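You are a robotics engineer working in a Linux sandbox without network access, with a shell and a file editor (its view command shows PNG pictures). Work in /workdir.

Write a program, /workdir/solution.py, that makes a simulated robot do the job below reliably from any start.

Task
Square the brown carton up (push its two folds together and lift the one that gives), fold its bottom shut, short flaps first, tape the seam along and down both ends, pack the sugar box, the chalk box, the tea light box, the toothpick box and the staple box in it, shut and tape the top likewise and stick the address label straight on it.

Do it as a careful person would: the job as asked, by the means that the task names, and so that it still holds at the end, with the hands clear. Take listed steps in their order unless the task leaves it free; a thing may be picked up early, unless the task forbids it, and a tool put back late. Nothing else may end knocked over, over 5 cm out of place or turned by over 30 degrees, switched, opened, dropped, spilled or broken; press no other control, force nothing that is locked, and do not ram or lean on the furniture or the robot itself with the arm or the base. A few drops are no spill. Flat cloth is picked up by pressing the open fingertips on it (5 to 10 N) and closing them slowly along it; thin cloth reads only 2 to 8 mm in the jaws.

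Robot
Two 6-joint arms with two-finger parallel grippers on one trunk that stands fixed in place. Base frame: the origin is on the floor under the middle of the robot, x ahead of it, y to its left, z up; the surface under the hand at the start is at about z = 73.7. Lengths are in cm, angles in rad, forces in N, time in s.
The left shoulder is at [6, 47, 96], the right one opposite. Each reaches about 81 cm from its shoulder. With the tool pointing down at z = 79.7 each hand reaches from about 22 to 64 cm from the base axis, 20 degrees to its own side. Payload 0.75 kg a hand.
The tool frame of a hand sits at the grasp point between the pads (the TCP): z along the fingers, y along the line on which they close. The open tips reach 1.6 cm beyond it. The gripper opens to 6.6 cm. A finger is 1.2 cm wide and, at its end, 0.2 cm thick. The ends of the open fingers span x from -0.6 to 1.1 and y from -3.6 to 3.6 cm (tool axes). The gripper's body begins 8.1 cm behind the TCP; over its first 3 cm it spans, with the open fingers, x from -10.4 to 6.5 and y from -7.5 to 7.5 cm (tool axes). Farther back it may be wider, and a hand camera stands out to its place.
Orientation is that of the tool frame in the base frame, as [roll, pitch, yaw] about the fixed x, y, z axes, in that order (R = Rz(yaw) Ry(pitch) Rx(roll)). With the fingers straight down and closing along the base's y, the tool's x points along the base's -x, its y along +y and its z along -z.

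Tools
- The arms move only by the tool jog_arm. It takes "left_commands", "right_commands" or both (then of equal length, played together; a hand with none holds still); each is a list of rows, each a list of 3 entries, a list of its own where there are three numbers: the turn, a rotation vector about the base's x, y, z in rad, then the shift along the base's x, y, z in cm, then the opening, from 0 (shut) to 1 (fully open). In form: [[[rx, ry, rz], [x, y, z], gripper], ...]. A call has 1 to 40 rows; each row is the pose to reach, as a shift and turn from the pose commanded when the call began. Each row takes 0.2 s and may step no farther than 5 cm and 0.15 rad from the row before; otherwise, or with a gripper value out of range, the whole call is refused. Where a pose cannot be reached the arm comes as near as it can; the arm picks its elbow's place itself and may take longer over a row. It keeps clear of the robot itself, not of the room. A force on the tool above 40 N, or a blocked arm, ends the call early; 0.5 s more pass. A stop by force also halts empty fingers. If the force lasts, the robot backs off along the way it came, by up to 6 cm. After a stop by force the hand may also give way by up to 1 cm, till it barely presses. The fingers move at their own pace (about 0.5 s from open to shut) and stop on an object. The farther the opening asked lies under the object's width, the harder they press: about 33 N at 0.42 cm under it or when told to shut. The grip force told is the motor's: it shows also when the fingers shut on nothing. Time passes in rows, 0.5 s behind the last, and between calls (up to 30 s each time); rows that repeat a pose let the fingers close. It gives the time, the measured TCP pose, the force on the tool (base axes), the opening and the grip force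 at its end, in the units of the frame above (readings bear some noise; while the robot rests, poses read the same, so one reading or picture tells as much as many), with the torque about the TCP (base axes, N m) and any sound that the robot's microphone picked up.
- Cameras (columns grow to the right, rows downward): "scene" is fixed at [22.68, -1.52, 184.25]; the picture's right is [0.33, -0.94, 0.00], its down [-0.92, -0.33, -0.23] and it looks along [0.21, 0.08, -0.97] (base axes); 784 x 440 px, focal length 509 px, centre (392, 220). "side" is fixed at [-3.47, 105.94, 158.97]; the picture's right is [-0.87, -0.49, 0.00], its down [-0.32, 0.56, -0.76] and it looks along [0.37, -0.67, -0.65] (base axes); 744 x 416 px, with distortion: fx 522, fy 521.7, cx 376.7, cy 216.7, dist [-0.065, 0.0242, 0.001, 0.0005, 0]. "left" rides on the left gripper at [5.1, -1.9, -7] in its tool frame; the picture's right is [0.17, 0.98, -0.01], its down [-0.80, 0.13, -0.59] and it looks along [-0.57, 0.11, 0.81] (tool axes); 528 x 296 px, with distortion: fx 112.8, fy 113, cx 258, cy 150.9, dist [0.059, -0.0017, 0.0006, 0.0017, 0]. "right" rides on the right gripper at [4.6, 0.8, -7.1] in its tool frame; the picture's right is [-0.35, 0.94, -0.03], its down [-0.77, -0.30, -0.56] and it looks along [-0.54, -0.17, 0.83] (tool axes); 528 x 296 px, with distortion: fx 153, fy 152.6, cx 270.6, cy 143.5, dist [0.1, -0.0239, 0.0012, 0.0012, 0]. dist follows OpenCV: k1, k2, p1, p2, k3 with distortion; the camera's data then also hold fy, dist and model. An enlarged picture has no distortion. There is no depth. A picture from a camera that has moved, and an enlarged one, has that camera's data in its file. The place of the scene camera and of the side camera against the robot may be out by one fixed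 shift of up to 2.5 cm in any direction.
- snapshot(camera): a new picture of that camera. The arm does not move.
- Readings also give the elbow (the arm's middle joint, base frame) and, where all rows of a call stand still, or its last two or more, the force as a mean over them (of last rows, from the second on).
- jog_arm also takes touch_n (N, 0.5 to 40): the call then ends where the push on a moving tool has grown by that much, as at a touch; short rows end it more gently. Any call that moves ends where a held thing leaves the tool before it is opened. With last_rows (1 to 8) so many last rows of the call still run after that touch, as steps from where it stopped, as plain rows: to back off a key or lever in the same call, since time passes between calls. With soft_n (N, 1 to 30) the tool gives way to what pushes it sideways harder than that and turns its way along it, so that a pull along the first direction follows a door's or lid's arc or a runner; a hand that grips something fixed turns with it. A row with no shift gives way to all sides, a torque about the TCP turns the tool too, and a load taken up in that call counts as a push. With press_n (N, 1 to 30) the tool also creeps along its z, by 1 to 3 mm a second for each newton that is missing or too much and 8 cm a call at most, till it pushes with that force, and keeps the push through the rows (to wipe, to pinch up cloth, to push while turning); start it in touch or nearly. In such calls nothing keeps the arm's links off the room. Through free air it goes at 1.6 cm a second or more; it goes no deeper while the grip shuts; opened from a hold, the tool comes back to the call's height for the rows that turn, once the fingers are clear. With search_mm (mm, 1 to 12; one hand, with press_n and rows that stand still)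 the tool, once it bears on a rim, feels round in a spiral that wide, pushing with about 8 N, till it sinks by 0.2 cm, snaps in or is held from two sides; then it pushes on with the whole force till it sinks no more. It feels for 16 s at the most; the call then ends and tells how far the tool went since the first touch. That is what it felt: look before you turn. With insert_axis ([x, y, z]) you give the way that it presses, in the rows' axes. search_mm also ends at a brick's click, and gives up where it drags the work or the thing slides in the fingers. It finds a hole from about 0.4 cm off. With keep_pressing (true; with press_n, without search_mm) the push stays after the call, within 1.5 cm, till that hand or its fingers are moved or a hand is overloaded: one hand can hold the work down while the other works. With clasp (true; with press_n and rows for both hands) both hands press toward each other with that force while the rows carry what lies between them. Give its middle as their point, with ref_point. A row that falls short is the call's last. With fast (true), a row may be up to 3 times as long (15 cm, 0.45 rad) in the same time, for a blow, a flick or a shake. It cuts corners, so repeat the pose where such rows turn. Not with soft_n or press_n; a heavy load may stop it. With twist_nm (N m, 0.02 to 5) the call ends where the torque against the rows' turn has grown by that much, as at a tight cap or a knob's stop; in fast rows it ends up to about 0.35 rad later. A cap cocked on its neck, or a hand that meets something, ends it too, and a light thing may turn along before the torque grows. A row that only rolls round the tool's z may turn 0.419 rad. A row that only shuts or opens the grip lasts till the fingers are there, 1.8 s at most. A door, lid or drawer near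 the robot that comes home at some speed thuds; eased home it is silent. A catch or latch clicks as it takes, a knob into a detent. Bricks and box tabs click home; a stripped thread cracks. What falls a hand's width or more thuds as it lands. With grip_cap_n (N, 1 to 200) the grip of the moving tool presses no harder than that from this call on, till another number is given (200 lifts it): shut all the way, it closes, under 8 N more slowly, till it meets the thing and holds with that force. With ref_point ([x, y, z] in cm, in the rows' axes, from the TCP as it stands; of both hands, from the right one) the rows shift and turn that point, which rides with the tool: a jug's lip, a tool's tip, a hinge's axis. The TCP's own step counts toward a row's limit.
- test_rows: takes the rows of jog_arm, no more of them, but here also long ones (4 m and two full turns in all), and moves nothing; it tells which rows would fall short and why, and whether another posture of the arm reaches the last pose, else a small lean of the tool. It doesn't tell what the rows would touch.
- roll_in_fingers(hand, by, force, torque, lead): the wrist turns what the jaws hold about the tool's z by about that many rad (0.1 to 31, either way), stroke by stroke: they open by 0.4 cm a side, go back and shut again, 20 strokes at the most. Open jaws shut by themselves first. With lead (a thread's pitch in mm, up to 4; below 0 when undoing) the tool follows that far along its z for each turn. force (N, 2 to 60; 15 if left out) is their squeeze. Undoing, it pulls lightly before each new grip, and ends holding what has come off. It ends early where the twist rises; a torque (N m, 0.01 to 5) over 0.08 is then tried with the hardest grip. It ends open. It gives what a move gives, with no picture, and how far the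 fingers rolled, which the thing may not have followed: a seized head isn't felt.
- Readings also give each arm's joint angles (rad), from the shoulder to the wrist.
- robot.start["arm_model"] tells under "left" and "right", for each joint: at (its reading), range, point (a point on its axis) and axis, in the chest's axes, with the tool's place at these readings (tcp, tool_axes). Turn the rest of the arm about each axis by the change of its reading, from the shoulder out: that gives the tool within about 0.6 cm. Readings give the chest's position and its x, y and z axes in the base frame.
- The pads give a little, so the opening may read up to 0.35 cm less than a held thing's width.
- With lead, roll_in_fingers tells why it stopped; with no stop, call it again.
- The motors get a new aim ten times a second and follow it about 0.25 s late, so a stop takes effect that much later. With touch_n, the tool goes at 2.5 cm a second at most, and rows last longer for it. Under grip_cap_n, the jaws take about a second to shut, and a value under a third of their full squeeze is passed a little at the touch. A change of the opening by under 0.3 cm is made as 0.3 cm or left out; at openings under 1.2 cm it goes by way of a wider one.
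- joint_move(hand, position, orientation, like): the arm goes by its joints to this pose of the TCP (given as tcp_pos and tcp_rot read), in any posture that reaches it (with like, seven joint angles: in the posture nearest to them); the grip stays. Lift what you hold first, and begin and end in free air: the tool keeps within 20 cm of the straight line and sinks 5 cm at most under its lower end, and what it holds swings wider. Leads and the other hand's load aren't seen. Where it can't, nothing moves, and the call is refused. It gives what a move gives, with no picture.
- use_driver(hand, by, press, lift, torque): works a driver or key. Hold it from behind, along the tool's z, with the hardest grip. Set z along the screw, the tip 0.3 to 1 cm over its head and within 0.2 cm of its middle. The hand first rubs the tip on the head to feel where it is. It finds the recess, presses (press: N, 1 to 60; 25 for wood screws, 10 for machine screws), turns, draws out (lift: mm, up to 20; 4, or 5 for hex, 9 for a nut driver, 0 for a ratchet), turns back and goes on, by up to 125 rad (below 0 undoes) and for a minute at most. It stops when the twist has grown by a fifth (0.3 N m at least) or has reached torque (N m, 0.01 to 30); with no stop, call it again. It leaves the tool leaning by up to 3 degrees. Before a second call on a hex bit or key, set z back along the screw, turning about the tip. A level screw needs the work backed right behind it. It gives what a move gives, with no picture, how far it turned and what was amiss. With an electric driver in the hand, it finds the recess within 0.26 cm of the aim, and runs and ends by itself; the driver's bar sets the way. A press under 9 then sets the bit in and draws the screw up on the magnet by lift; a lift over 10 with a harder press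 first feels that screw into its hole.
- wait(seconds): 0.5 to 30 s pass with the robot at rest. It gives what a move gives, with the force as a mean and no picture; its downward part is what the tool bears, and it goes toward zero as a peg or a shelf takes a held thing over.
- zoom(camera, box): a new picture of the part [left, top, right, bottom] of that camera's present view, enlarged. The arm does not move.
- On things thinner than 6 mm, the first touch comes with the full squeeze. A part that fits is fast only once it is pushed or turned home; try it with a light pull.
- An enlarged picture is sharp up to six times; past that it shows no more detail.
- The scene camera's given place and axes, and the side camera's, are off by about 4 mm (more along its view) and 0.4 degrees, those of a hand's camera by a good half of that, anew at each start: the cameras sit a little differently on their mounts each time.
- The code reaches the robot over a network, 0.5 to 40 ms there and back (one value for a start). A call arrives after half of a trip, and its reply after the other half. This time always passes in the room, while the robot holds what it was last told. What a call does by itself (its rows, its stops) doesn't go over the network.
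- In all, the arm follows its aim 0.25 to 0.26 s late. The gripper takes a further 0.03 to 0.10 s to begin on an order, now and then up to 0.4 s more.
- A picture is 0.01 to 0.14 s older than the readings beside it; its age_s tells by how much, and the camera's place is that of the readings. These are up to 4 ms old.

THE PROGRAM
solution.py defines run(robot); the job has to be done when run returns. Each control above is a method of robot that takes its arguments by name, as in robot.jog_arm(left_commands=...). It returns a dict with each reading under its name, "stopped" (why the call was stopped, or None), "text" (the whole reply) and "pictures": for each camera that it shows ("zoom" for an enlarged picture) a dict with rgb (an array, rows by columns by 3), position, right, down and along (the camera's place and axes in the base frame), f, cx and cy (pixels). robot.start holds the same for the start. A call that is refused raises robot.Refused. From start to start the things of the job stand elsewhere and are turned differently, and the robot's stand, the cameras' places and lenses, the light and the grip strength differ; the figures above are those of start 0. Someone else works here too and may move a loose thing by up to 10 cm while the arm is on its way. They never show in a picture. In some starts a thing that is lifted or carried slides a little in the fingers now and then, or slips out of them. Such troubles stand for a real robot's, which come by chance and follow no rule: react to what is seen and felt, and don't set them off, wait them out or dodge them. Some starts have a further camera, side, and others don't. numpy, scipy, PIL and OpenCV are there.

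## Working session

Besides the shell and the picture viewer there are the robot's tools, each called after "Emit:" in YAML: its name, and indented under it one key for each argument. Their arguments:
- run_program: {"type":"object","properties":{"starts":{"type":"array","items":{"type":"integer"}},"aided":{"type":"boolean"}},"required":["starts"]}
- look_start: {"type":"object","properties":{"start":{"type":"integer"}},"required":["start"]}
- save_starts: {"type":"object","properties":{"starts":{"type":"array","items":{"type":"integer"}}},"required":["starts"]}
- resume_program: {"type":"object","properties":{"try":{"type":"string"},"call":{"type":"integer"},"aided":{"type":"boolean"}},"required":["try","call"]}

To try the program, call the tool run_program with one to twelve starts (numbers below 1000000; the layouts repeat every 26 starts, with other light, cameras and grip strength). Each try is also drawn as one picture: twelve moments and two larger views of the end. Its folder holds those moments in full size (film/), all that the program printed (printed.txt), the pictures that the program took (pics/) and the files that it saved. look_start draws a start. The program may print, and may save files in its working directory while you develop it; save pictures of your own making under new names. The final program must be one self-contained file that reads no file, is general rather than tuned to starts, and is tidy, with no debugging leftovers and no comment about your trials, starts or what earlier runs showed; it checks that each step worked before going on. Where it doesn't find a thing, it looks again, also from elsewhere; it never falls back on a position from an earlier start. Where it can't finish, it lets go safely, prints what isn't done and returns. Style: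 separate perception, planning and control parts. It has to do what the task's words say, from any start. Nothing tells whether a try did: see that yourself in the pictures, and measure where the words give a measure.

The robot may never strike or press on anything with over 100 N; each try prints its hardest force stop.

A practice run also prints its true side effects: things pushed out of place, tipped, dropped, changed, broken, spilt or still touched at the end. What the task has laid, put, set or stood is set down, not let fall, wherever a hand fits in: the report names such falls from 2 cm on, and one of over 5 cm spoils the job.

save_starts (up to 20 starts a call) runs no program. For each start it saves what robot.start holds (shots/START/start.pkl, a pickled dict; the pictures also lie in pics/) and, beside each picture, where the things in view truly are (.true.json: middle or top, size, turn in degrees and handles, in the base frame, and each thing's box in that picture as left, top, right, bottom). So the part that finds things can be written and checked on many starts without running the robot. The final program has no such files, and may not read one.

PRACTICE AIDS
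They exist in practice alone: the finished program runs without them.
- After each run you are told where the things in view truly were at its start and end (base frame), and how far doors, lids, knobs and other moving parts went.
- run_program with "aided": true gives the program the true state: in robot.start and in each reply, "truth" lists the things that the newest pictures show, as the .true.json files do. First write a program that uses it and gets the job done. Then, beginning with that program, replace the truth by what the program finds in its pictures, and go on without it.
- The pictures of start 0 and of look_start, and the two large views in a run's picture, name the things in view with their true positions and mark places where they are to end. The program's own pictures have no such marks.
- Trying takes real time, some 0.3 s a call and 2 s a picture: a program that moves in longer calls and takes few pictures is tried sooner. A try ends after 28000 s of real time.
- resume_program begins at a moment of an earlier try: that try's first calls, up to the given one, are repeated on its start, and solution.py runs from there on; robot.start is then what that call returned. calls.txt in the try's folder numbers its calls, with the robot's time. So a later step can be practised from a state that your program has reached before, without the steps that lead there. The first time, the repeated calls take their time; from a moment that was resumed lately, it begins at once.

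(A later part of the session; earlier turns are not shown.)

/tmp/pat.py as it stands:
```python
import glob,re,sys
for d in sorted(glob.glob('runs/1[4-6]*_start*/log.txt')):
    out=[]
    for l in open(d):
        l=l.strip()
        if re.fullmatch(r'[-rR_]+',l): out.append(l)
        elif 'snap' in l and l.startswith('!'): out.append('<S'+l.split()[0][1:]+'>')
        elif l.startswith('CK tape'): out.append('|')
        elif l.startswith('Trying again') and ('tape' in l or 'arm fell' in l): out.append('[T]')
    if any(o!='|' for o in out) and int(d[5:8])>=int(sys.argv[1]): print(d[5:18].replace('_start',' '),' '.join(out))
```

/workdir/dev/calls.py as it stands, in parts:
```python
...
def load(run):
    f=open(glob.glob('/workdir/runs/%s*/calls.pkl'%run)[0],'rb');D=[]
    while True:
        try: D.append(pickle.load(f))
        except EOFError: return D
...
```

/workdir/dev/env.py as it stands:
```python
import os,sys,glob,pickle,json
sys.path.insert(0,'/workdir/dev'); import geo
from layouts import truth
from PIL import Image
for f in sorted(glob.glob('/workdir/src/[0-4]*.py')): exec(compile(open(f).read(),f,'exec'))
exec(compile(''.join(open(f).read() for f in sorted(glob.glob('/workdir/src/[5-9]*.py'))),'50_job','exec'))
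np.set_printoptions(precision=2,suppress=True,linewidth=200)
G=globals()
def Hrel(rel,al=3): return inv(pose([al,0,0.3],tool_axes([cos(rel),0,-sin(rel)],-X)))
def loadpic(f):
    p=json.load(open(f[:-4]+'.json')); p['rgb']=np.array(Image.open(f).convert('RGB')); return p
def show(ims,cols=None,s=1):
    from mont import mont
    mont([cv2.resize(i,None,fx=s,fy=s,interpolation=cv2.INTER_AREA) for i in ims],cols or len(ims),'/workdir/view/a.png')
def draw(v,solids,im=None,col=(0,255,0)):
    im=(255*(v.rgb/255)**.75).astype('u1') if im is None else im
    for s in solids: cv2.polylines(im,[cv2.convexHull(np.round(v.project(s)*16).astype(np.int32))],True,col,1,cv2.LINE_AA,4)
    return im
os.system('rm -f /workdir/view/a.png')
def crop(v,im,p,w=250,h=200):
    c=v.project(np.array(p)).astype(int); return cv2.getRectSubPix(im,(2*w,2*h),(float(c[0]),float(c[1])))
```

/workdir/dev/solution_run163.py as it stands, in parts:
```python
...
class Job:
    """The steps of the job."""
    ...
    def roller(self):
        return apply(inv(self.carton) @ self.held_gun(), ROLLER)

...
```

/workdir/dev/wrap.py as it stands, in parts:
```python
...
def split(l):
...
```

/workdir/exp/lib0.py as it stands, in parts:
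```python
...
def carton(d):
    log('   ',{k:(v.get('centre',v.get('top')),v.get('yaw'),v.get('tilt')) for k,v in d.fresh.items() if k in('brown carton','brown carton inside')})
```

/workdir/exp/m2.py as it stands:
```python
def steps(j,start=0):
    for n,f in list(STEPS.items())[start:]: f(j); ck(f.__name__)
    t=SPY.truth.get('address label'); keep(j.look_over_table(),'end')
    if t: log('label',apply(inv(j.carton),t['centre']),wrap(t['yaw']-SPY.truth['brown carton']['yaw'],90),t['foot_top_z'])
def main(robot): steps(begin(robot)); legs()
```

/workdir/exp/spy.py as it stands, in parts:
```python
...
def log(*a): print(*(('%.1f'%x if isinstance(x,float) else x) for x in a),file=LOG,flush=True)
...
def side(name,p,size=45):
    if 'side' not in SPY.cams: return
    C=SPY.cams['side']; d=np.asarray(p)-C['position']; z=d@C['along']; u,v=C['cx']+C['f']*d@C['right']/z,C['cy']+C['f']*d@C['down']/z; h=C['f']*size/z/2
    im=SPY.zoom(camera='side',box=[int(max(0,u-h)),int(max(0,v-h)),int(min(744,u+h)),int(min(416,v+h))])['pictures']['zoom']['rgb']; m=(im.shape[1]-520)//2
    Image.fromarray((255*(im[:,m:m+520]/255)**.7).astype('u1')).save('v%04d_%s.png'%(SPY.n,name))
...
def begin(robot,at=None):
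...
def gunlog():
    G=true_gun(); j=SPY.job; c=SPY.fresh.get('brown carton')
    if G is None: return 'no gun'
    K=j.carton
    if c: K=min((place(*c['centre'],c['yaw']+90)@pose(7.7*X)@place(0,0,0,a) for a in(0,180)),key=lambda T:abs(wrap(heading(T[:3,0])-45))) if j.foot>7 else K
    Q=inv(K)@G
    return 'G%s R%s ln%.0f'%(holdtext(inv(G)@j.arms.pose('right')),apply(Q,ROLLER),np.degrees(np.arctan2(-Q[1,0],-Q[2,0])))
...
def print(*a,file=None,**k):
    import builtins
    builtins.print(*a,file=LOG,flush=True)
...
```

```bash
cd /workdir && cat dev/ckload.py; cat /tmp/a.py; for r in 160_start1064:252 160_start1071:204 162_start1075:247 162_start1084:277 149_start1047:595; do d=${r%:*}; n=${r#*:}; echo == $d; awk -v a=$((n-10)) -v b=$((n+1)) '{ if (match($1,/^[#!][0-9]+/)) k=substr($1,2)+0; if (k>=a && k<=b) print }' runs/$d/log.txt | cut -d'|' -f1 | cut -c1-120; done
```

```text
exec(open('/workdir/dev/env.py').read())
def ckload(run,n):
    d=pickle.load(open(glob.glob('/workdir/runs/%s*/ck_%d.pkl'%(run,n))[0],'rb'))
    j=Job.__new__(Job); j.__dict__.update(d[0]); j.work=Workplace(); j.work.__dict__.update(d[4]); return j
def fing(d):
    h=min(HANDS,key=lambda h:np.linalg.norm(d[7][h][:3,3]-d[0]['position'])); return moved(d[7][h],hand_solids(d[5][h+'_opening'])[:2]) if d[2] is None else ()
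def pview(run,n=None):
    f=sorted(glob.glob('/workdir/runs/%s*/p%s.pkl'%(run,'*' if n is None else '%04d'%n)))[-1]; d=pickle.load(open(f,'rb')); v=View(*d[:3],fing(d)); v.d=d
    return v.hide(d[6]) if d[2] is not None else v
import glob,json,numpy as np,cv2
from PIL import Image
ims=[]
for d in sorted(glob.glob('/workdir/runs/163_*')):
    best=None
    for f in sorted(glob.glob(d+'/pics/*_zoom.json'),key=lambda s:int(s.split('/')[-1].split('_')[0]))[-30:]:
        c=json.load(open(f))
        pos=np.array(c['position'])
        if pos[2]<130: continue
        im=np.array(Image.open(f[:-4]+'png').convert('RGB'))
        a=np.radians(52); U,V=np.meshgrid(np.arange(-13,13,.125),np.arange(17,-17,-.125))
        P=np.dstack([40.9+U*np.cos(a)-V*np.sin(a),4.4+U*np.sin(a)+V*np.cos(a),0*U+84.6])-pos
        s=P@np.array([c['right'],c['down'],c['along']]).T
        u=(c['cx']+c['f']*s[...,0]/s[...,2]).astype('f4'); v=(c['cy']+c['f']*s[...,1]/s[...,2]).astype('f4')
        o=cv2.remap(im,u,v,0)
        best=o if best is None else np.where(o.any(2,keepdims=True),o,best)
    best=(255*(best/np.percentile(best,99.5)).clip(0,1)**.8).astype('u1'); cv2.putText(best,d[-4:],(3,14),0,.5,(255,255,0),1); ims.append(best)
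Image.fromarray(np.vstack([np.hstack(ims[:6]),np.hstack(ims[6:])])).save('/workdir/view/ends163.png')
L=[np.array(Image.open(f)) for f in sorted(glob.glob('/workdir/runs/16[02]_*/v*_legs.png'))]
L=[np.pad(x,((0,3),(0,254-x.shape[1]),(0,0))) for x in L][:20]
Image.fromarray(np.vstack([np.hstack(L[i:i+5]) for i in range(0,20,5)])).save('/workdir/view/legs160.png')
== 160_start1064
#242 l [31.8  4.9 94.2] e [-0.2 -0.   0.1] F [ 0 -1  5] o 6.6 
#243 l [31.6  4.7 91.8] e [-0.4 -0.2  0.2] F [-1  2 18] o 6.6 
#244 r [ 62.7 -21.   91. ] e [-0.2 -0.1 -0.5] F [-4 -1 -1] o 2.2 
#247 r [ 62.5 -20.4  88.6] e [-0.2  0.1 -0.3] F [ 1  1 -2] o 2.2 
#248 r [ 61.6 -19.2  88.3] e [-0.4  0.7 -0.3] F [ 3 -2  0] o 2.2 
  !248  heard: rip
#249 r [ 61.4 -19.5  87.9] e [-0.1 -0.1 -0.8] F [ 7 -2 -6] o 2.2 
#250 r [ 61.3 -19.6  89.8] e [ 0.1 -0.4 -0.7] F [ 10  -2 -12] o 2.2 
  !250  heard: rip
#251 r [ 61.2 -19.1  92.1] e [-0.   0.1 -0.1] F [ 6  0 -8] o 2.2 
  !251  heard: rip
r-RR
#252 r [ 62.1 -20.1  91.1] e [ 0.  -0.2 -0.6] F [-4 -2 -2] o 2.2 
  !252  heard: snap
#253 r [ 44.8  -3.8 112.4] e [-0.   0.1 -0.7] F [ 4  4 -8] o 2.2 
== 160_start1071
#194 l [31.5  6.9 94.1] e [-0.3  0.1  0.2] F [ 0 -1  6] o 6.6 
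#195 l [31.3  6.8 91.7] e [-0.5 -0.   0.2] F [ 1  0 13] o 6.5 
#196 r [ 62.1 -19.4  90.8] e [-0.3 -0.  -0.6] F [-4 -1 -1] o 2.2 
#199 r [ 61.4 -18.6  88.2] e [-0.2 -0.  -0.5] F [-4 -2 -1] o 2.2 
#200 r [ 60.8 -17.6  88.1] e [-0.3  0.4 -0.3] F [ 3 -1 -2] o 2.2 
#201 r [ 60.6 -17.8  87.9] e [-0.1 -0.1 -0.6] F [ 7 -1 -4] o 2.2 
  !201  heard: rip
#202 r [ 60.6 -17.8  89.6] e [ 0.1 -0.3 -0.7] F [  9  -2 -10] o 2.2 
  !202  heard: rip
#203 r [ 59.3 -15.4  91.9] e [-1.2  2.1 -0. ] F [ 6  1 -7] o 2.2 
-rR_
#204 r [ 61.3 -18.4  91.3] e [ 0.2 -0.3 -0.1] F [-4 -2  0] o 2.2 
  !204  heard: snap
#205 r [ 44.3  -2.5 111.4] e [-0.1  0.  -0.8] F [ 1  1 -8] o 2.2 
== 162_start1075
#237 l [31.8  5.5 94.8] e [-0.3 -0.1  0.1] F [-1 -1  6] o 6.6 
#238 l [31.7  5.4 92.5] e [-0.4 -0.2  0.2] F [-2  2 18] o 6.6 
#239 r [ 62.  -21.2  91.6] e [-0.1 -0.  -0.6] F [-1 -1 -1] o 2.2 
#242 r [ 61.4 -20.3  89.1] e [-0.1  0.3 -0.5] F [ 2  1 -2] o 2.2 
#243 r [ 60.6 -19.4  88.9] e [-0.3  0.5 -0.4] F [ 3 -3 -2] o 2.2 
  !243  heard: rip
#244 r [ 60.6 -19.6  88.6] e [ 0.  -0.1 -0.6] F [ 6 -2 -4] o 2.2 
#245 r [ 60.5 -19.7  90.6] e [ 0.1 -0.3 -0.5] F [ 10  -3 -10] o 2.2 
#246 r [ 59.3 -17.5  92.9] e [-0.9  1.6  0.1] F [ 4  1 -6] o 2.2 
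  !246  heard: rip, rip
r-_R
#247 r [ 61.  -20.2  91.9] e [ 0.  -0.1 -0.4] F [-4 -1 -2] o 2.2 
  !247  heard: snap
#248 r [ 44.5  -3.6 113. ] e [-0.1  0.1 -0.4] F [-1  0 -8] o 2.2 
== 162_start1084
#267 l [ 31.2   4.9 102.3] e [-0.3 -0.  -0. ] F [1 0 3] o 6.6 r [ 60.5 -18.7 113.3] e [ 0.1 -0.  -0.3] F [-6 -2 -4] o 2.
#268 l [31.2  4.7 94.5] e [-0.3 -0.1  0.1] F [0 0 4] o 6.6 
#269 l [30.9  4.7 92. ] e [-0.6 -0.1  0.1] F [ 0  1 13] o 6.6 
#270 r [ 62.3 -20.7  91.6] e [-0.2  0.  -0.3] F [-2  0 -1] o 2.2 
#273 r [ 61.7 -20.1  88.9] e [-0.2  0.2 -0.4] F [ 1 -1 -2] o 2.2 
#274 r [ 61.  -19.1  88.6] e [-0.3  0.6 -0.4] F [ 4 -2 -2] o 2.2 
  !274  heard: rip
#275 r [ 60.9 -19.4  88.4] e [ 0.  -0.1 -0.5] F [ 5 -3 -4] o 2.2 
#276 r [ 60.8 -19.5  90.1] e [ 0.1 -0.4 -0.6] F [ 11  -3 -10] o 2.2 
  !276  heard: rip
#277 r [ 59.4 -16.9  92.4] e [-1.2  2.2 -0.1] F [ 5  3 -7] o 2.2 
  !277  heard: rip, snap
r-RR
#278 r [ 61.5 -20.   91.7] e [ 0.1 -0.2 -0.2] F [-4 -2 -2] o 2.2 
== 149_start1047
#585 r [ 61.3 -19.8  88.5] e [-0.2  0.2 -0.1] F [-4 -2  0] o 2.2 
#586 r [ 60.5 -18.8  88. ] e [-0.3  0.6 -0.3] F [ 3 -3 -1] o 2.2 
  !586  heard: rip
#587 r [ 60.4 -18.9  87.9] e [-0.1  0.2 -0.5] F [ 4 -2 -3] o 2.2 
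#588 r [ 60.5 -18.8  88.1] e [-0.1  0.4 -0.5] F [ 7 -2 -9] o 2.3 
  !588  heard: rip
#589 r [ 60.6 -18.9  88.3] e [-0.2  0.4 -0.6] F [  7  -1 -10] o 2.4 
r-R_
#590 r [ 61.3 -20.3  88.3] e [-0.2 -0.3 -0.1] F [-3 -1 -1] o 2.4 
#591 r [ 43.8  -4.1 106.2] e [-0.1 -0.  -0.4] F [ 4  4 -8] o 2.2 
#593 r [ 43.7  -3.9 106.1] e [-0.2  0.1 -0.5] F [ 4  5 -9] o 2.2 
#594 r [ 43.6  -3.9 105.8] e [-0.3  0.1 -0.7] F [ 2  1 -4] o 2.2 
#595 r [ 43.7  -4.  105.7] e [-0.2 -0.  -0.2] F [-2 -2  5] o 2.2 
  !595  heard: snap, rip
#596 r [ 42.2  -2.6 105.6] e [ 0.3 -0.4  0.1] F [-1 -4  5] o 2.2 
  !596  heard: rip
```

```bash
cd /workdir && grep -n "LID\b.*=\|ROLLER_RADIUS.*=\|ROLLER,.*=\|HALF_LENGTH.*=" src/00_head.py src/15_things.py | head; cat > /tmp/pat2.py <<'E'
import glob,re,sys,numpy as np
rows=[]
for d in sorted(glob.glob('runs/1[4-6]*_start*/log.txt')):
    if int(d[5:8])<int(sys.argv[1]): continue
    L=[l.rstrip() for l in open(d)]
    k=0; side='B'
    for i,l in enumerate(L):
        if l.startswith('CK tape_bottom') : side='T'
        if l.startswith('CK') or l.startswith('Trying'): k=0
        if re.fullmatch(r'[-rR_]+',l):
            k+=1
            if k==1:
                calls=[]; 
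                for m in L[max(0,i-25):i]:
                    if m.startswith('#') and ' r [' in m:
                        s=m.split(' r [')[1]; nums=[float(x) for x in re.findall(r'-?\d+\.?\d*',s.split('|')[0])]
                        calls.append([nums,''])
                    elif m.strip().startswith('!') and calls: calls[-1][1]=m.split('heard:')[-1].replace('rip','r').replace('snap','S').replace(', ','').strip()[:5]
                calls=calls[-len(l):]
                j=next((j for j in range(i+1,len(L)) if re.fullmatch(r'[-rR_]+',L[j])),i)
                snap=any('snap' in m for m in L[i:j])
                way=np.array([-.64,.77])
                print(d[5:8],d[14:18],side,l.ljust(8),'SNAP' if snap else '    ',' | '.join('%.1f %.1f %.1f %s'%(np.dot(c[0][3:5],way),c[0][5],c[0][9],c[1]) for c in calls[-2:]),' dz %.1f'%(calls[-1][0][2]-calls[-2][0][2]))
E
python3 /tmp/pat2.py 148 | sort -k3,3 -k4,4 | cut -c1-80
```

```text
src/15_things.py:13:GUN_HEIGHT, GUN_MIDDLE, ROLLER, ROLLER_RADIUS = 2.9, pose([9.35, 1.75, 0]), np.array([23.55, -3.35, 0.0]), 1.15
src/15_things.py:26:HALF_WIDTH, HALF_LENGTH, LONG_HINGE, SHORT_HINGE, FLAP, BOARD = 7.5, 10.5, 5.05, 4.65, 7.6, 0.4
src/15_things.py:27:LID = LONG_HINGE + BOARD / 2
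149 1034 B ------_____      0.6 -0.6 2.2  | -0.5 -1.0 2.2   dz -0.2
148 1031 B -rRR          -0.3 -0.6 2.2 r | -0.2 -0.5 2.2 r  dz 1.8
160 1072 B -rRR          -0.3 -0.6 2.2 r | -0.3 -0.6 2.2 r  dz 1.7
160 1071 B -rR_     SNAP -0.3 -0.7 2.2 r | 2.4 -0.0 2.2   dz 2.3
149 1045 B -r_R     SNAP -0.3 -0.5 2.2  | -0.4 -0.2 2.2 r  dz 1.9
162 1074 B -r_R          -0.3 -0.6 2.2  | -0.7 -0.6 2.2 r  dz 1.7
148 1029 B r-RR          -0.4 -0.5 2.2 r | -0.4 -0.6 2.2 r  dz 1.5
148 1030 B r-RR          -0.2 -0.4 2.2 r | -0.2 -0.5 2.2 r  dz 1.6
148 1032 B r-RR          -0.3 -0.6 2.2 r | -0.3 -0.5 2.2 r  dz 1.8
148 1033 B r-RR          -0.2 -0.5 2.2 r | -0.3 -0.8 2.2 r  dz 1.4
148 1037 B r-RR          -0.2 -0.5 2.2 r | -0.3 -0.5 2.2 r  dz 1.7
148 1038 B r-RR     SNAP -0.4 -0.4 2.2 r | 1.2 0.2 2.2 r  dz 2.3
148 1039 B r-RR          -0.4 -0.6 2.2 r | -0.3 -0.6 2.2 r  dz 1.7
148 1040 B r-RR          -0.3 -0.4 2.2 r | -0.3 -0.5 2.2 r  dz 1.6
149 1033 B r-RR          -0.4 -0.6 2.2 r | -0.4 -0.7 2.2 r  dz 1.5
149 1042 B r-RR          -0.4 -0.6 2.2 r | -0.4 -0.6 2.2 r  dz 1.6
149 1043 B r-RR          -0.4 -0.6 2.2 r | -0.3 -0.5 2.2 r  dz 1.8
149 1046 B r-RR          -0.4 -0.5 2.2 r | -0.3 -0.4 2.2 r  dz 1.8
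149 1048 B r-RR          -0.4 -0.5 2.2 r | -0.4 -0.6 2.2 r  dz 1.6
149 1050 B r-RR          -0.2 -0.4 2.2 r | -0.2 -0.4 2.2 r  dz 1.7
151 1034 B r-RR          -0.3 -0.6 2.2 r | -0.3 -0.6 2.2 r  dz 1.7
152 1056 B r-RR          -0.2 -0.6 2.2 r | -0.2 -0.5 2.2 r  dz 1.8
152 1057 B r-RR          -0.2 -0.7 2.2 r | -0.2 -0.5 2.2 r  dz 1.9
152 1060 B r-RR          -0.2 -0.6 2.2 r | -0.2 -0.5 2.2 r  dz 1.7
160 1052 B r-RR          -0.4 -0.8 2.2 r | -0.4 -0.8 2.2 r  dz 1.6
160 1063 B r-RR          -0.4 -0.5 2.2 r | -0.4 -0.6 2.2 r  dz 1.6
160 1064 B r-RR     SNAP -0.4 -0.7 2.2 r | 0.1 -0.1 2.2 r  dz 2.3
160 1065 B r-RR          -0.4 -0.6 2.2 r | -0.2 -0.6 2.2 r  dz 1.7
160 1066 B r-RR          -0.2 -0.7 2.2 r | -0.2 -0.7 2.2 r  dz 1.8
160 1067 B r-RR          -0.4 -0.6 2.2 r | -0.4 -0.5 2.2 r  dz 1.7
160 1068 B r-RR          -0.2 -0.5 2.2 r | -0.2 -0.6 2.2 r  dz 1.6
160 1069 B r-RR          -0.3 -0.7 2.2 r | -0.2 -0.4 2.2 r  dz 1.9
162 1081 B r-RR          -0.1 -0.5 2.2 r | -0.3 -0.6 2.2 r  dz 0.1
162 1083 B r-RR          -0.2 -0.5 2.2 r | -0.2 -0.7 2.2 r  dz 1.5
162 1084 B r-RR          -0.4 -0.6 2.2 r | 2.5 -0.1 2.2 rS  dz 2.3
149 1047 B r-R_          -0.1 -0.5 2.2 r | -0.1 -0.6 2.3   dz 0.2
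162 1077 B r-R_          -0.4 -0.4 2.2 r | 1.4 0.0 2.2   dz 2.2
148 1034 B r-_R     SNAP -0.2 -0.7 2.2  | 0.9 -0.1 2.2 r  dz 2.4
148 1035 B r-_R          0.1 -0.6 2.2  | -0.4 -0.6 2.2 r  dz 0.3
149 1041 B r-_R     SNAP -0.4 -0.6 2.2  | -0.2 -0.3 2.2 r  dz 2.0
149 1044 B r-_R          -0.2 -0.5 2.2  | -0.5 -0.5 2.2 r  dz 1.7
149 1049 B r-_R          -0.4 -0.5 2.2  | -0.7 -0.4 2.2 r  dz 1.8
152 1053 B r-_R          -0.4 -0.5 2.2  | -0.7 -0.6 2.2 r  dz 1.6
152 1054 B r-_R          -0.3 -0.5 2.2  | -0.7 -0.6 2.2 r  dz 1.6
152 1058 B r-_R          -0.4 -0.7 2.2  | -0.7 -0.5 2.2 r  dz 1.9
152 1059 B r-_R          -0.4 -0.7 2.2  | 0.6 -0.0 2.2 r  dz 2.4
152 1062 B r-_R          -0.4 -0.6 2.2  | -0.7 -0.6 2.2 r  dz 1.6
160 1070 B r-_R          -0.4 -0.6 2.2  | -0.7 -0.7 2.2 r  dz 1.6
161 1055 B r-_R          -0.4 -0.5 2.2  | -0.6 -0.6 2.2 r  dz 1.6
162 1073 B r-_R          -0.4 -0.4 2.2  | -0.7 -0.5 2.2 r  dz 1.7
162 1075 B r-_R     SNAP -0.3 -0.5 2.2  | 1.8 0.1 2.2 rr  dz 2.3
162 1079 B r-_R          -0.4 -0.5 2.2  | -0.7 -0.6 2.2 r  dz 1.6
162 1080 B r-_R          -0.3 -0.6 2.2  | -0.7 -0.7 2.2 r  dz 1.5
162 1082 B r-_R          -0.3 -0.4 2.2  | -0.6 -0.4 2.2 r  dz 1.6
148 1036 B rRR           -0.7 -0.5 2.2 r | -0.7 -0.5 2.2 r  dz 1.6
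152 1051 B rrRR          -0.4 -0.5 2.2 r | -0.3 -0.6 2.2 r  dz 1.5
152 1052 B rrRR          -0.4 -0.5 2.2 r | -0.4 -0.6 2.2 r  dz 1.6
152 1054 T --r_R         -0.4 -0.4 2.2  | -0.8 -0.3 2.2 r  dz 0.4
160 1064 T --r_R         -0.4 -0.5 2.2  | -0.9 -0.6 2.2 r  dz 0.2
148 1029 T -rRR          -0.1 -0.5 2.2 r | -0.2 -0.6 2.2 r  dz 0.2
148 1030 T -rRR          0.1 -0.5 2.2 r | -0.1 -0.5 2.2 r  dz 0.4
160 1067 T -rRR          -0.0 -0.4 2.2 r | -0.2 -0.4 2.2 r  dz 0.2
160 1069 T -rR_          -0.0 -0.3 2.2 r | -0.1 -0.4 2.2   dz 0.2
148 1032 T -r_R          -0.1 -0.5 2.2  | -0.4 -0.5 2.2 r  dz 0.3
148 1038 T -r_R          0.0 -0.2 2.2  | -0.5 -0.2 2.2 r  dz 0.2
148 1040 T -r_R          0.0 -0.3 2.2  | -0.4 -0.5 2.2 r  dz 0.1
149 1049 T -r_R          0.1 -0.4 2.2  | -0.4 -0.4 2.2 r  dz 0.3
162 1075 T -r_R          -0.0 -0.3 2.2  | -0.4 -0.4 2.2 r  dz 0.2
148 1031 T r-RR          -0.2 -0.4 2.2 r | -0.3 -0.5 2.2 r  dz 0.2
148 1036 T r-RR          0.1 -0.5 2.2 r | -0.2 -0.6 2.2 r  dz 0.1
149 1048 T r-RR          -0.0 -0.4 2.2 r | -0.2 -0.4 2.2 r  dz 0.3
152 1056 T r-RR          0.0 -0.4 2.2 r | -0.2 -0.5 2.2 r  dz 0.1
152 1057 T r-RR          -0.1 -0.5 2.2 r | -0.1 -0.6 2.2 r  dz 0.2
152 1062 T r-RR          -0.1 -0.6 2.2 r | -0.2 -0.5 2.2 r  dz 0.4
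160 1052 T r-RR          -0.1 -0.6 2.2 r | -0.1 -0.7 2.2 r  dz 0.2
160 1063 T r-RR          0.0 -0.2 2.2 r | -0.2 -0.4 2.2 r  dz 0.1
160 1066 T r-RR          0.1 -0.6 2.2 r | -0.0 -0.5 2.2 r  dz 0.5
160 1068 T r-RR          -0.1 -0.4 2.2 r | -0.2 -0.5 2.2 r  dz 0.2
160 1070 T r-RR          -0.2 -0.4 2.2 r | -0.2 -0.5 2.2 r  dz 0.2
161 1055 T r-RR          -0.0 -0.5 2.2 r | -0.2 -0.5 2.2 r  dz 0.3
148 1039 T r-R_          0.1 -0.6 2.2 r | 0.1 -0.6 2.2   dz 0.3
149 1043 T r-R_          0.3 -0.7 2.2 r | -0.0 -0.6 2.2   dz 0.4
149 1047 T r-R_     SNAP 0.4 -0.5 2.3 r | 0.4 -0.6 2.4   dz 0.2
149 1050 T r-R_          0.0 -0.4 2.2 r | 0.0 -0.4 2.2   dz 0.3
152 1060 T r-R_          0.1 -0.6 2.2 r | 0.1 -0.5 2.2   dz 0.4
160 1065 T r-R_     SNAP 0.4 -0.5 2.2 r | 0.4 -0.6 2.4   dz 0.2
162 1077 T r-R_          0.1 -0.5 2.2 r | 0.2 -0.3 2.3   dz 0.5
148 1035 T r-_R          -0.1 -0.5 2.2  | -0.4 -0.6 2.2 r  dz 0.3
148 1038 T r-_R          0.1 -0.2 2.2  | -0.4 -0.4 2.2 r  dz 0.1
149 1041 T r-_R          -0.0 -0.5 2.2  | -0.4 -0.6 2.2 r  dz 0.2
149 1042 T r-_R          -0.2 -0.5 2.2  | -0.6 -0.4 2.2 r  dz 0.3
149 1045 T r-_R          -0.1 -0.4 2.2  | -0.5 -0.4 2.2 r  dz 0.3
149 1046 T r-_R          0.1 -0.5 2.2  | -0.4 -0.5 2.2 r  dz 0.3
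152 1051 T r-_R          -0.2 -0.5 2.2  | -0.6 -0.4 2.2 r  dz 0.3
152 1052 T r-_R          -0.1 -0.6 2.2  | -0.5 -0.6 2.2 r  dz 0.3
152 1053 T r-_R          -0.0 -0.6 2.2  | -0.4 -0.6 2.2 r  dz 0.3
152 1058 T r-_R          -0.0 -0.5 2.2  | -0.4 -0.4 2.2 r  dz 0.5
152 1059 T r-_R          -0.0 -0.7 2.2  | -0.5 -0.6 2.2 r  dz 0.3
162 1073 T r-_R          -0.2 -0.4 2.2  | -0.5 -0.6 2.2 r  dz 0.1
162 1079 T r-_R          -0.0 -0.6 2.2  | -0.4 -0.5 2.2 r  dz 0.4
162 1080 T r-_R          -0.1 -0.7 2.2  | -0.4 -0.6 2.2 r  dz 0.4
162 1081 T r-_R          -0.0 -0.9 2.2  | -0.3 -1.2 2.2 r  dz 0.0
162 1084 T r-_R          -0.2 -0.5 2.2  | -0.0 -0.3 2.2 r  dz 0.6
162 1074 T r-__R         -0.2 -0.6 2.3  | -0.7 -0.6 2.3 r  dz 0.2
160 1072 T r-____R       -0.7 -0.5 2.4  | -1.4 -0.5 2.4 r  dz 0.1
160 1071 T rR_           -0.4 -0.5 2.2 r | -0.4 -0.4 2.3   dz 0.4
149 1033 T rrRR          -0.1 -0.7 2.2 r | -0.2 -0.7 2.2 r  dz 0.3
149 1044 T rrRR          -0.1 -0.6 2.2 r | -0.2 -0.4 2.2 r  dz 0.5
162 1082 T rrRR          0.3 -0.3 2.2 r | 0.1 -0.4 2.2 r  dz 0.3
162 1083 T rrRR          -0.0 -0.3 2.2 r | -0.2 -0.4 2.2 r  dz 0.2
148 1037 T rr_R          -0.0 -0.4 2.2  | -0.5 -0.4 2.2 r  dz 0.3
```

```bash
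cd /workdir; cp /tmp/pat.py /tmp/pat2.py dev/; grep -H "^CK shut" runs/160_start106[45]/log.txt runs/160_start107[12]/log.txt runs/162_start107[457]/log.txt runs/162_start1084/log.txt runs/149_start1047/log.txt; cat exp/m3.py; cat dev/b.sh; grep -n "def go" -A32 src/40_arms.py; grep -n "def move" -A45 src/40_arms.py
```

```text
runs/160_start1064/log.txt:CK shut_bottom 180 t=416
runs/160_start1064/log.txt:CK shut_top 626 t=1302
runs/160_start1065/log.txt:CK shut_bottom 201 t=474
runs/160_start1065/log.txt:CK shut_top 540 t=1192
runs/160_start1071/log.txt:CK shut_bottom 175 t=416
runs/160_start1071/log.txt:CK shut_top 538 t=1146
runs/160_start1072/log.txt:CK shut_bottom 202 t=431
runs/160_start1072/log.txt:CK shut_top 613 t=1161
runs/162_start1074/log.txt:CK shut_bottom 204 t=473
runs/162_start1074/log.txt:CK shut_top 648 t=1464
runs/162_start1075/log.txt:CK shut_bottom 216 t=504
runs/162_start1075/log.txt:CK shut_top 613 t=1404
runs/162_start1077/log.txt:CK shut_bottom 180 t=427
runs/162_start1077/log.txt:CK shut_top 531 t=1282
runs/162_start1084/log.txt:CK shut_bottom 246 t=551
runs/162_start1084/log.txt:CK shut_top 619 t=1414
runs/149_start1047/log.txt:CK shut_bottom 214 t=507
runs/149_start1047/log.txt:CK shut_top 560 t=1220
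def main(robot): steps(begin(robot,('160_start1055',70)),1); legs()
#!/bin/bash
# b.sh mainfile : build dev solution from src + spy
cd /workdir; cat src/*.py exp/spy.py "$@" > solution.py; python3 -m py_compile solution.py
177:    def go(self, hand, goal=None, gap=None, push=None, **options):
178-        """move for one hand."""
179-        self.move(**{hand: self.aim[hand] if goal is None else goal}, gap=None if gap is None else {hand: gap},
180-                  push=None if push is None else {hand: np.asarray(push, float)}, **options)
181-
182-    def shift(self, hand, by, **options):
183-        self.go(hand, pose(by) @ self.aim[hand], **options)
184-
185-    def bear(self, hand, force, deepest=2.5):
186-        """Lowers a hand till it bears on something with a force. False if it finds nothing so near."""
187-        while deepest > 0 and self.force(hand)[2] < force - 1:
188-            step = np.clip(0.05 * (force - self.force(hand)[2]), 0.15, 0.35)
189-            self.shift(hand, -step * Z)
190-            deepest -= step
191-        return deepest > 0
192-
193-    def draw_in(self, hand):
194-        """Bends the elbow of an arm that is stretched too far to lift its burden."""
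195-        route = [self.joints(hand)]
196-        while shoulder_torque(hand, route[-1], self.burden[hand]) > LIFTING_TORQUE:
197-            route.append(route[-1] + [0, 0, 0.03, 0, 0, 0])
198-        if route[1:]:
199-            self.follow(**{hand: route})
200-
201-    def settle(self, *hands, within=0.2, tries=3):
202-        """Corrects the commands of hands till they read what is aimed at, unless something holds them off."""
203-        for _ in range(tries):
204-            errors = {hand: self.tip(hand) - apply(self.aim[hand], TIP) for hand in hands}
205-            off = [hand for hand, error in errors.items() if np.linalg.norm(error) > within and self.force(hand) @ unit(error) < 9]
206-            if not off:
207-                return
208-            for hand in off:
209-                q = self.joints(hand)
130:    def move(self, left=None, right=None, gap=None, push=None, speed=15.0, turn=32.0, hold=0, **options):
131-        """Moves the hands together through a pose or a list of poses each.
132-
133-        gap gives new finger openings in cm, push the forces that the fingertips build up on the way, both by hand.
134-        """
135-        gap, push = gap or {}, push or {}
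136-        goals = {hand: [T] if isinstance(T, np.ndarray) else list(T) for hand, T in zip(HANDS, (left, right)) if T is not None}
137-        legs = max(map(len, goals.values()), default=1)
138-        for hand in (*gap, *push):
139-            goals.setdefault(hand, [self.aim[hand]] * legs)
140-        self.gap.update(gap)
141-        ramp = max([np.linalg.norm(push[hand] - self.push[hand]) / 3 for hand in push], default=0) / legs
142-        paths = {hand: [self.aim[hand]] for hand in goals}
143-        for leg in range(legs):
144-            ends = {hand: (paths[hand][-1], goals[hand][leg]) for hand in goals}
145-            rows = int(np.ceil(max(1, ramp, *(travel_time(A, B, speed, turn) / 0.2 - 1e-6 for A, B in ends.values()))))
146-            for hand, (A, B) in ends.items():
147-                paths[hand] += [blend(A, B, (row + 1) / rows) for row in range(rows)]
148-        plans = {}
149-        for hand, path in paths.items():
150-            pushes = list(np.linspace(self.push[hand], push.get(hand, self.push[hand]), len(path)))
151-            plans[hand] = (path[1:] + path[-1:] * hold, pushes[1:] + pushes[-1:] * hold)
152-        self.play(plans, options)
153-
154-    def jog_row(self, hand, origin, T):
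155-        return [rotvec(T @ inv(origin)).tolist(), (T - origin)[:3, 3].tolist(), float(np.clip(self.gap[hand] / FULL_OPENING, 0, 1))]
156-
157-    def play(self, plans, options):
158-        """Sends each hand's path and pushes in as few calls as may be."""
159-        rows = [{hand: self.sent[hand] for hand in plans}]
160-        for poses in zip(*(self.commands(hand, *plan) for hand, plan in plans.items())):
161-            ends = {hand: (rows[-1][hand], T) for hand, T in zip(plans, poses)}
162-            parts = int(max(travel_time(A, B, 4.8, 8.3) for A, B in ends.values())) + 1
163-            rows += [{hand: blend(A, B, (part + 1) / parts) for hand, (A, B) in ends.items()} for part in range(parts)]
164-        for hand, (path, pushes) in plans.items():
165-            self.aim[hand], self.sent[hand], self.push[hand] = path[-1], rows[-1][hand], pushes[-1]
166-        try:
167-            while len(rows) > 1:
168-                origin, *batch = rows[:41]
169-                commands = {hand + "_commands": [self.jog_row(hand, origin[hand], row[hand]) for row in batch] for hand in plans}
170-                self.call("jog_arm", **commands, **options)
171-                rows = rows[self.rows_played(len(batch)):]
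172-        except Halt:
173-            for hand in plans:
174-                self.restart(hand)
175-            raise
```

```bash
cd /workdir && cat > exp/m3.py <<'E'
CKS=[('160_start1064',180,3),('160_start1065',540,6),('160_start1071',175,3),('160_start1072',613,6),('162_start1074',648,6),('162_start1075',216,3),('162_start1084',246,3),('162_start1077',531,6),('149_start1047',560,6)]
class Done(Exception): pass
_ro3=Job.roll
def _ro4(s,*a,**k):
    r=_ro3(s,*a,**k); log('   aim',np.array(a[-1],float),'bel',s.roller(),gunlog()); return r
Job.roll=_ro4
_fh1=Job.tape_first_half
def _fh2(s):
    _fh1(s); side('first',s.carton[:3,3],40); raise Done()
Job.tape_first_half=_fh2
def main(robot):
    def off(c):
        a=pickle.load(open('/workdir/runs/%s/ck_%d.pkl'%c[:2],'rb'))[1]['reading']; return abs(a['clock']-robot.start['clock'])+np.linalg.norm(np.subtract(a['left_tcp_pos'],robot.start['left_tcp_pos']))
    c=min(CKS,key=off); log(c,off(c)); steps(begin(robot,c[:2]),c[2])
E
dev/b.sh exp/m2.py exp/m3.py && echo ok
```

```text
ok
```

Emit:
resume_program:
  try: "160_start1065"
  call: 540
  aided: true

```text
start 1065: the program ran to its end; ended at 1269 s after 41 calls; force stops 0; side effects: tape gun is still touched; picture: runs/164_start1065/film.png
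truly, at the start (base frame, cm): brown carton middle [38.2, 11.3, 73.9], turned -86.0 degrees; sugar box middle [29.0, 32.9, 75.6], turned 89.0 degrees; brown carton inside top [33.7, 11.0, 81.6], turned -86.0 degrees; chalk box middle [41.4, 45.3, 74.9], turned -132.0 degrees; tea light box middle [42.6, 28.1, 75.5], turned -57.0 degrees; toothpick box middle [51.9, 40.7, 75.5], turned 73.0 degrees; staple box middle [55.2, 30.1, 75.1], turned -160.0 degrees; address label middle [55.3, -39.1, 81.3], turned -81.0 degrees; brown carton back bottom flap middle [30.2, -4.2, 74.9], turned to 0.0 degrees (shut 90.0, open 0.0); brown carton front bottom flap middle [29.3, 10.8, 73.9], turned to 0.0 degrees (shut 90.0, open 0.0); brown carton back wall middle [39.1, -3.7, 74.9], turned to 178.0 degrees (shut 90.0, open 0.0); brown carton left bottom flap middle [29.5, 13.8, 74.6], turned to 0.0 degrees (shut 90.0, open 0.0); brown carton left wall middle [38.0, 14.3, 74.6], turned to 2.0 degrees (shut 90.0, open 0.0); brown carton back top flap middle [48.0, -3.1, 74.9], turned to 0.0 degrees (shut 90.0, open 0.0); brown carton front top flap middle [47.0, 11.9, 73.9], turned to 0.0 degrees (shut 90.0, open 0.0); brown carton left top flap middle [46.5, 14.8, 74.6], turned to 0.0 degrees (shut 90.0, open 0.0)
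truly, at the end (base frame, cm): brown carton middle [43.9, 4.5, 79.0], turned -40.0 degrees; sugar box middle [38.4, -1.8, 75.9], turned 50.0 degrees; brown carton inside top [39.0, -1.4, 74.5], turned -40.0 degrees; chalk box middle [38.6, -1.6, 78.8], turned 50.0 degrees; tea light box middle [43.7, -5.8, 76.2], turned -121.0 degrees; toothpick box middle [32.2, 3.1, 76.2], turned -131.0 degrees; staple box middle [39.9, 0.0, 81.2], turned 52.0 degrees; address label middle [55.3, -39.1, 81.3], turned -81.0 degrees; red tape gun middle [41.7, -3.8, 101.6], turned -46.0 degrees; brown carton left top flap middle [33.6, 3.1, 83.7], turned to 90.0 degrees (shut 90.0, open 0.0); brown carton left wall middle [30.7, 5.6, 79.0], turned to 90.8 degrees (shut 90.0, open 0.0); brown carton back top flap middle [36.3, -4.2, 84.1], turned to 90.3 degrees (shut 90.0, open 0.0); brown carton front top flap middle [41.5, 1.6, 84.1], turned to 90.3 degrees (shut 90.0, open 0.0); brown carton left bottom flap middle [33.6, 3.1, 74.3], turned to 89.7 degrees (shut 90.0, open 0.0); brown carton back wall middle [33.8, -7.1, 79.0], turned to 89.2 degrees (shut 90.0, open 0.0); brown carton back bottom flap middle [36.3, -4.2, 73.9], turned to 90.0 degrees (shut 90.0, open 0.0)
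truly, parts that move: brown carton back bottom flap turns from 90 (shut) to 0 (open) degrees: 0 at the start, -0.9 to 90.3 on the way, 90 at the end; brown carton front bottom flap turns from 90 (shut) to 0 (open) degrees: 0 at the start, -0.1 to 90.3 on the way, 90 at the end; brown carton back wall turns from 90 (shut) to 0 (open) degrees: 178 at the start, 45 to 178 on the way, 89.2 at the end; brown carton left bottom flap turns from 90 (shut) to 0 (open) degrees: 0 at the start, -15.1 to 126.6 on the way, 89.7 at the end; brown carton left wall turns from 90 (shut) to 0 (open) degrees: 2 at the start, 2 to 135 on the way, 90.8 at the end; brown carton back top flap turns from 90 (shut) to 0 (open) degrees: 0 at the start, -96.6 to 90.3 on the way, 90.3 at the end; brown carton front top flap turns from 90 (shut) to 0 (open) degrees: 0 at the start, -5.5 to 90.3 on the way, 90.3 at the end; brown carton left top flap turns from 90 (shut) to 0 (open) degrees: 0 at the start, -12.8 to 125.6 on the way, 90 at the end
```

```bash
cd /workdir; grep -A60 "^#561 " runs/164_start1065/log.txt | cut -d'|' -f1 | grep -v '^#.* l \[' | cut -c1-150; ls runs/164_start1065/*.png
```

```text
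#561 r [ 64.1 -20.5  90. ] e [-0.3 -0.1 -0.5] F [-3 -1 -1] o 2.2 
   aim [-14.6   5.5 -61.    7. ] bel [ -0.4 -14.5   4.8] G[ 5.3 -0.1  0.1] rel108 tw-0 ca0 R[ -2.7 -14.8   5.1] ln-61
#564 r [ 63.8 -19.6  87.6] e [-0.2  0.1 -0.4] F [ 2  0 -2] o 2.2 
   aim [-13.6   2.8 -61.    7. ] bel [ -0.3 -13.3   2.3] G[ 5.2 -0.2  0.1] rel107 tw-0 ca-0 R[  0.  -13.8   1.9] ln-60
#565 r [ 62.9 -18.4  87.4] e [-0.5  0.8 -0.3] F [ 3 -2 -2] o 2.2 
   aim [-12.8   2.5 -61.    7. ] bel [ -0.1 -12.    1.9] G[ 5.3 -0.2  0.1] rel107 tw-1 ca0 R[  0.4 -12.6   1.4] ln-59
#566 r [ 62.6 -18.6  86.9] e [-0.3  0.1 -0.9] F [ 7 -2 -7] o 2.2 
  !566  heard: rip
   aim [-12.    2.5 -61.    7. ] bel [ -0.3 -11.8   1.4] G[ 5.4 -0.2  0.1] rel107 tw-1 ca-0 R[  0.2 -12.6   0.8] ln-58
#567 r [ 62.5 -18.8  87.6] e [-0.3  0.1 -0.5] F [  8  -1 -11] o 2.2 
  !567  heard: rip
   aim [-11.7   4.3 -65.5   7. ] bel [ -0.3 -11.6   2.9] G[ 5.2 -0.2  0.1] rel106 tw-4 ca-0 R[  0.3 -12.6   1.3] ln-57
#568 r [ 62.6 -19.   87.8] e [-0.4  0.3 -0.6] F [  9  -1 -11] o 2.3 
   aim [-11.6   6.  -69.8   7. ] bel [ -0.3 -11.4   4.3] G[ 5.2 -0.2  0.1] rel104 tw-7 ca0 R[  0.7 -12.7   1.6] ln-58
-rR_
#569 r [ 63.8 -20.2  87.6] e [-0.1 -0.2 -0.4] F [-5 -2 -1] o 2.4 
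   aim [-12.9   5.5 -69.8   7. ] bel [ -0.2 -13.    4.9] G[ 5.1 -0.1  0.1] rel104 tw-7 ca0 R[  0.8 -14.    2.1] ln-60
#570 r [ 45.9  -5.5 105.6] e [ 0.1 -0.1 -0.5] F [ 5  4 -8] o 2.2 
   aim [-8.5  7.6 10.   0. ] bel [-0.3 -8.3  7.1] G[ 4.4 -0.4  0.2] rel103 tw-0 ca2 R[ 1.8 -9.1  6.7] ln10
#572 r [ 45.9  -5.5 105. ] e [ 0.1 -0.1 -0.5] F [ 5  5 -9] o 2.2 
   aim [-8.5  7.2 10.   0. ] bel [-0.3 -8.3  6.7] G[ 4.5 -0.4  0.2] rel103 tw-0 ca0 R[ 0.3 -8.8  6.3] ln9
#573 r [ 45.8  -5.5 104.8] e [-0.  -0.1 -0.7] F [ 1  1 -3] o 2.2 
   aim [-8.5  7.1 10.   0. ] bel [-0.5 -8.2  6.5] G[ 4.5 -0.3  0.2] rel103 tw-0 ca-0 R[ 0.1 -8.7  6.1] ln9
#574 r [ 45.8  -5.5 104.7] e [-0.1 -0.1 -0.1] F [ 0 -1  4] o 2.2 
  !574  heard: snap, rip
   aim [-8.5  6.5 10.   0. ] bel [-0.2 -8.2  6.4] G[ 4.5 -0.4  0.2] rel103 tw-0 ca1 R[ 0.3 -8.8  6. ] ln9
#575 r [ 44.3  -4.1 104.8] e [ 0.5 -0.4  0.3] F [4 2 5] o 2.2 
  !575  heard: rip
   aim [-5.8  6.2 10.   0. ] bel [ 0.1 -6.7  6.5] G[ 4.4 -0.4  0.2] rel103 tw-0 ca1 R[ 0.5 -7.2  6.1] ln11
#576 r [ 42.2  -2.3 104.8] e [ 0.4 -0.3  0.2] F [4 3 3] o 2.2 
  !576  heard: rip
   aim [-3.2  6.2 10.   0. ] bel [ 0.  -3.8  6.4] G[ 4.5 -0.4  0.2] rel103 tw0 ca2 R[ 0.5 -4.3  6.1] ln11
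#577 r [ 40.1  -0.7 104.8] e [ 0.4 -0.4  0.3] F [-1 -3  6] o 2.2 
  !577  heard: rip
   aim [-0.5  6.2 10.   0. ] bel [-0.1 -1.3  6.5] G[ 4.4 -0.4  0.3] rel103 tw0 ca2 R[ 0.5 -1.8  6.1] ln11
-rRRR
#578 r [ 40.4  -0.8 106.2] e [ 0.1 -0.  -0.4] F [ 0  0 -9] o 2.2 
   aim [-1.3  8.2 10.   0. ] bel [-0.2 -1.1  7.8] G[ 4.5 -0.4  0.2] rel103 tw0 ca-0 R[ 0.2 -1.5  7.5] ln9
FAIL [('steps', 2925), ('tape_top', 2695), ('tape', 2536), ('persist', 1768), ('tape_seam', 2524), ('_fh2', 2937)] <run_path>.Done
runs/164_start1065/film.png
runs/164_start1065/v0541_carton.png
runs/164_start1065/v0557_carton.png
runs/164_start1065/v0562_carton.png
runs/164_start1065/v0563_gun.png
runs/164_start1065/v0571_gun.png
runs/164_start1065/v0581_first.png
```

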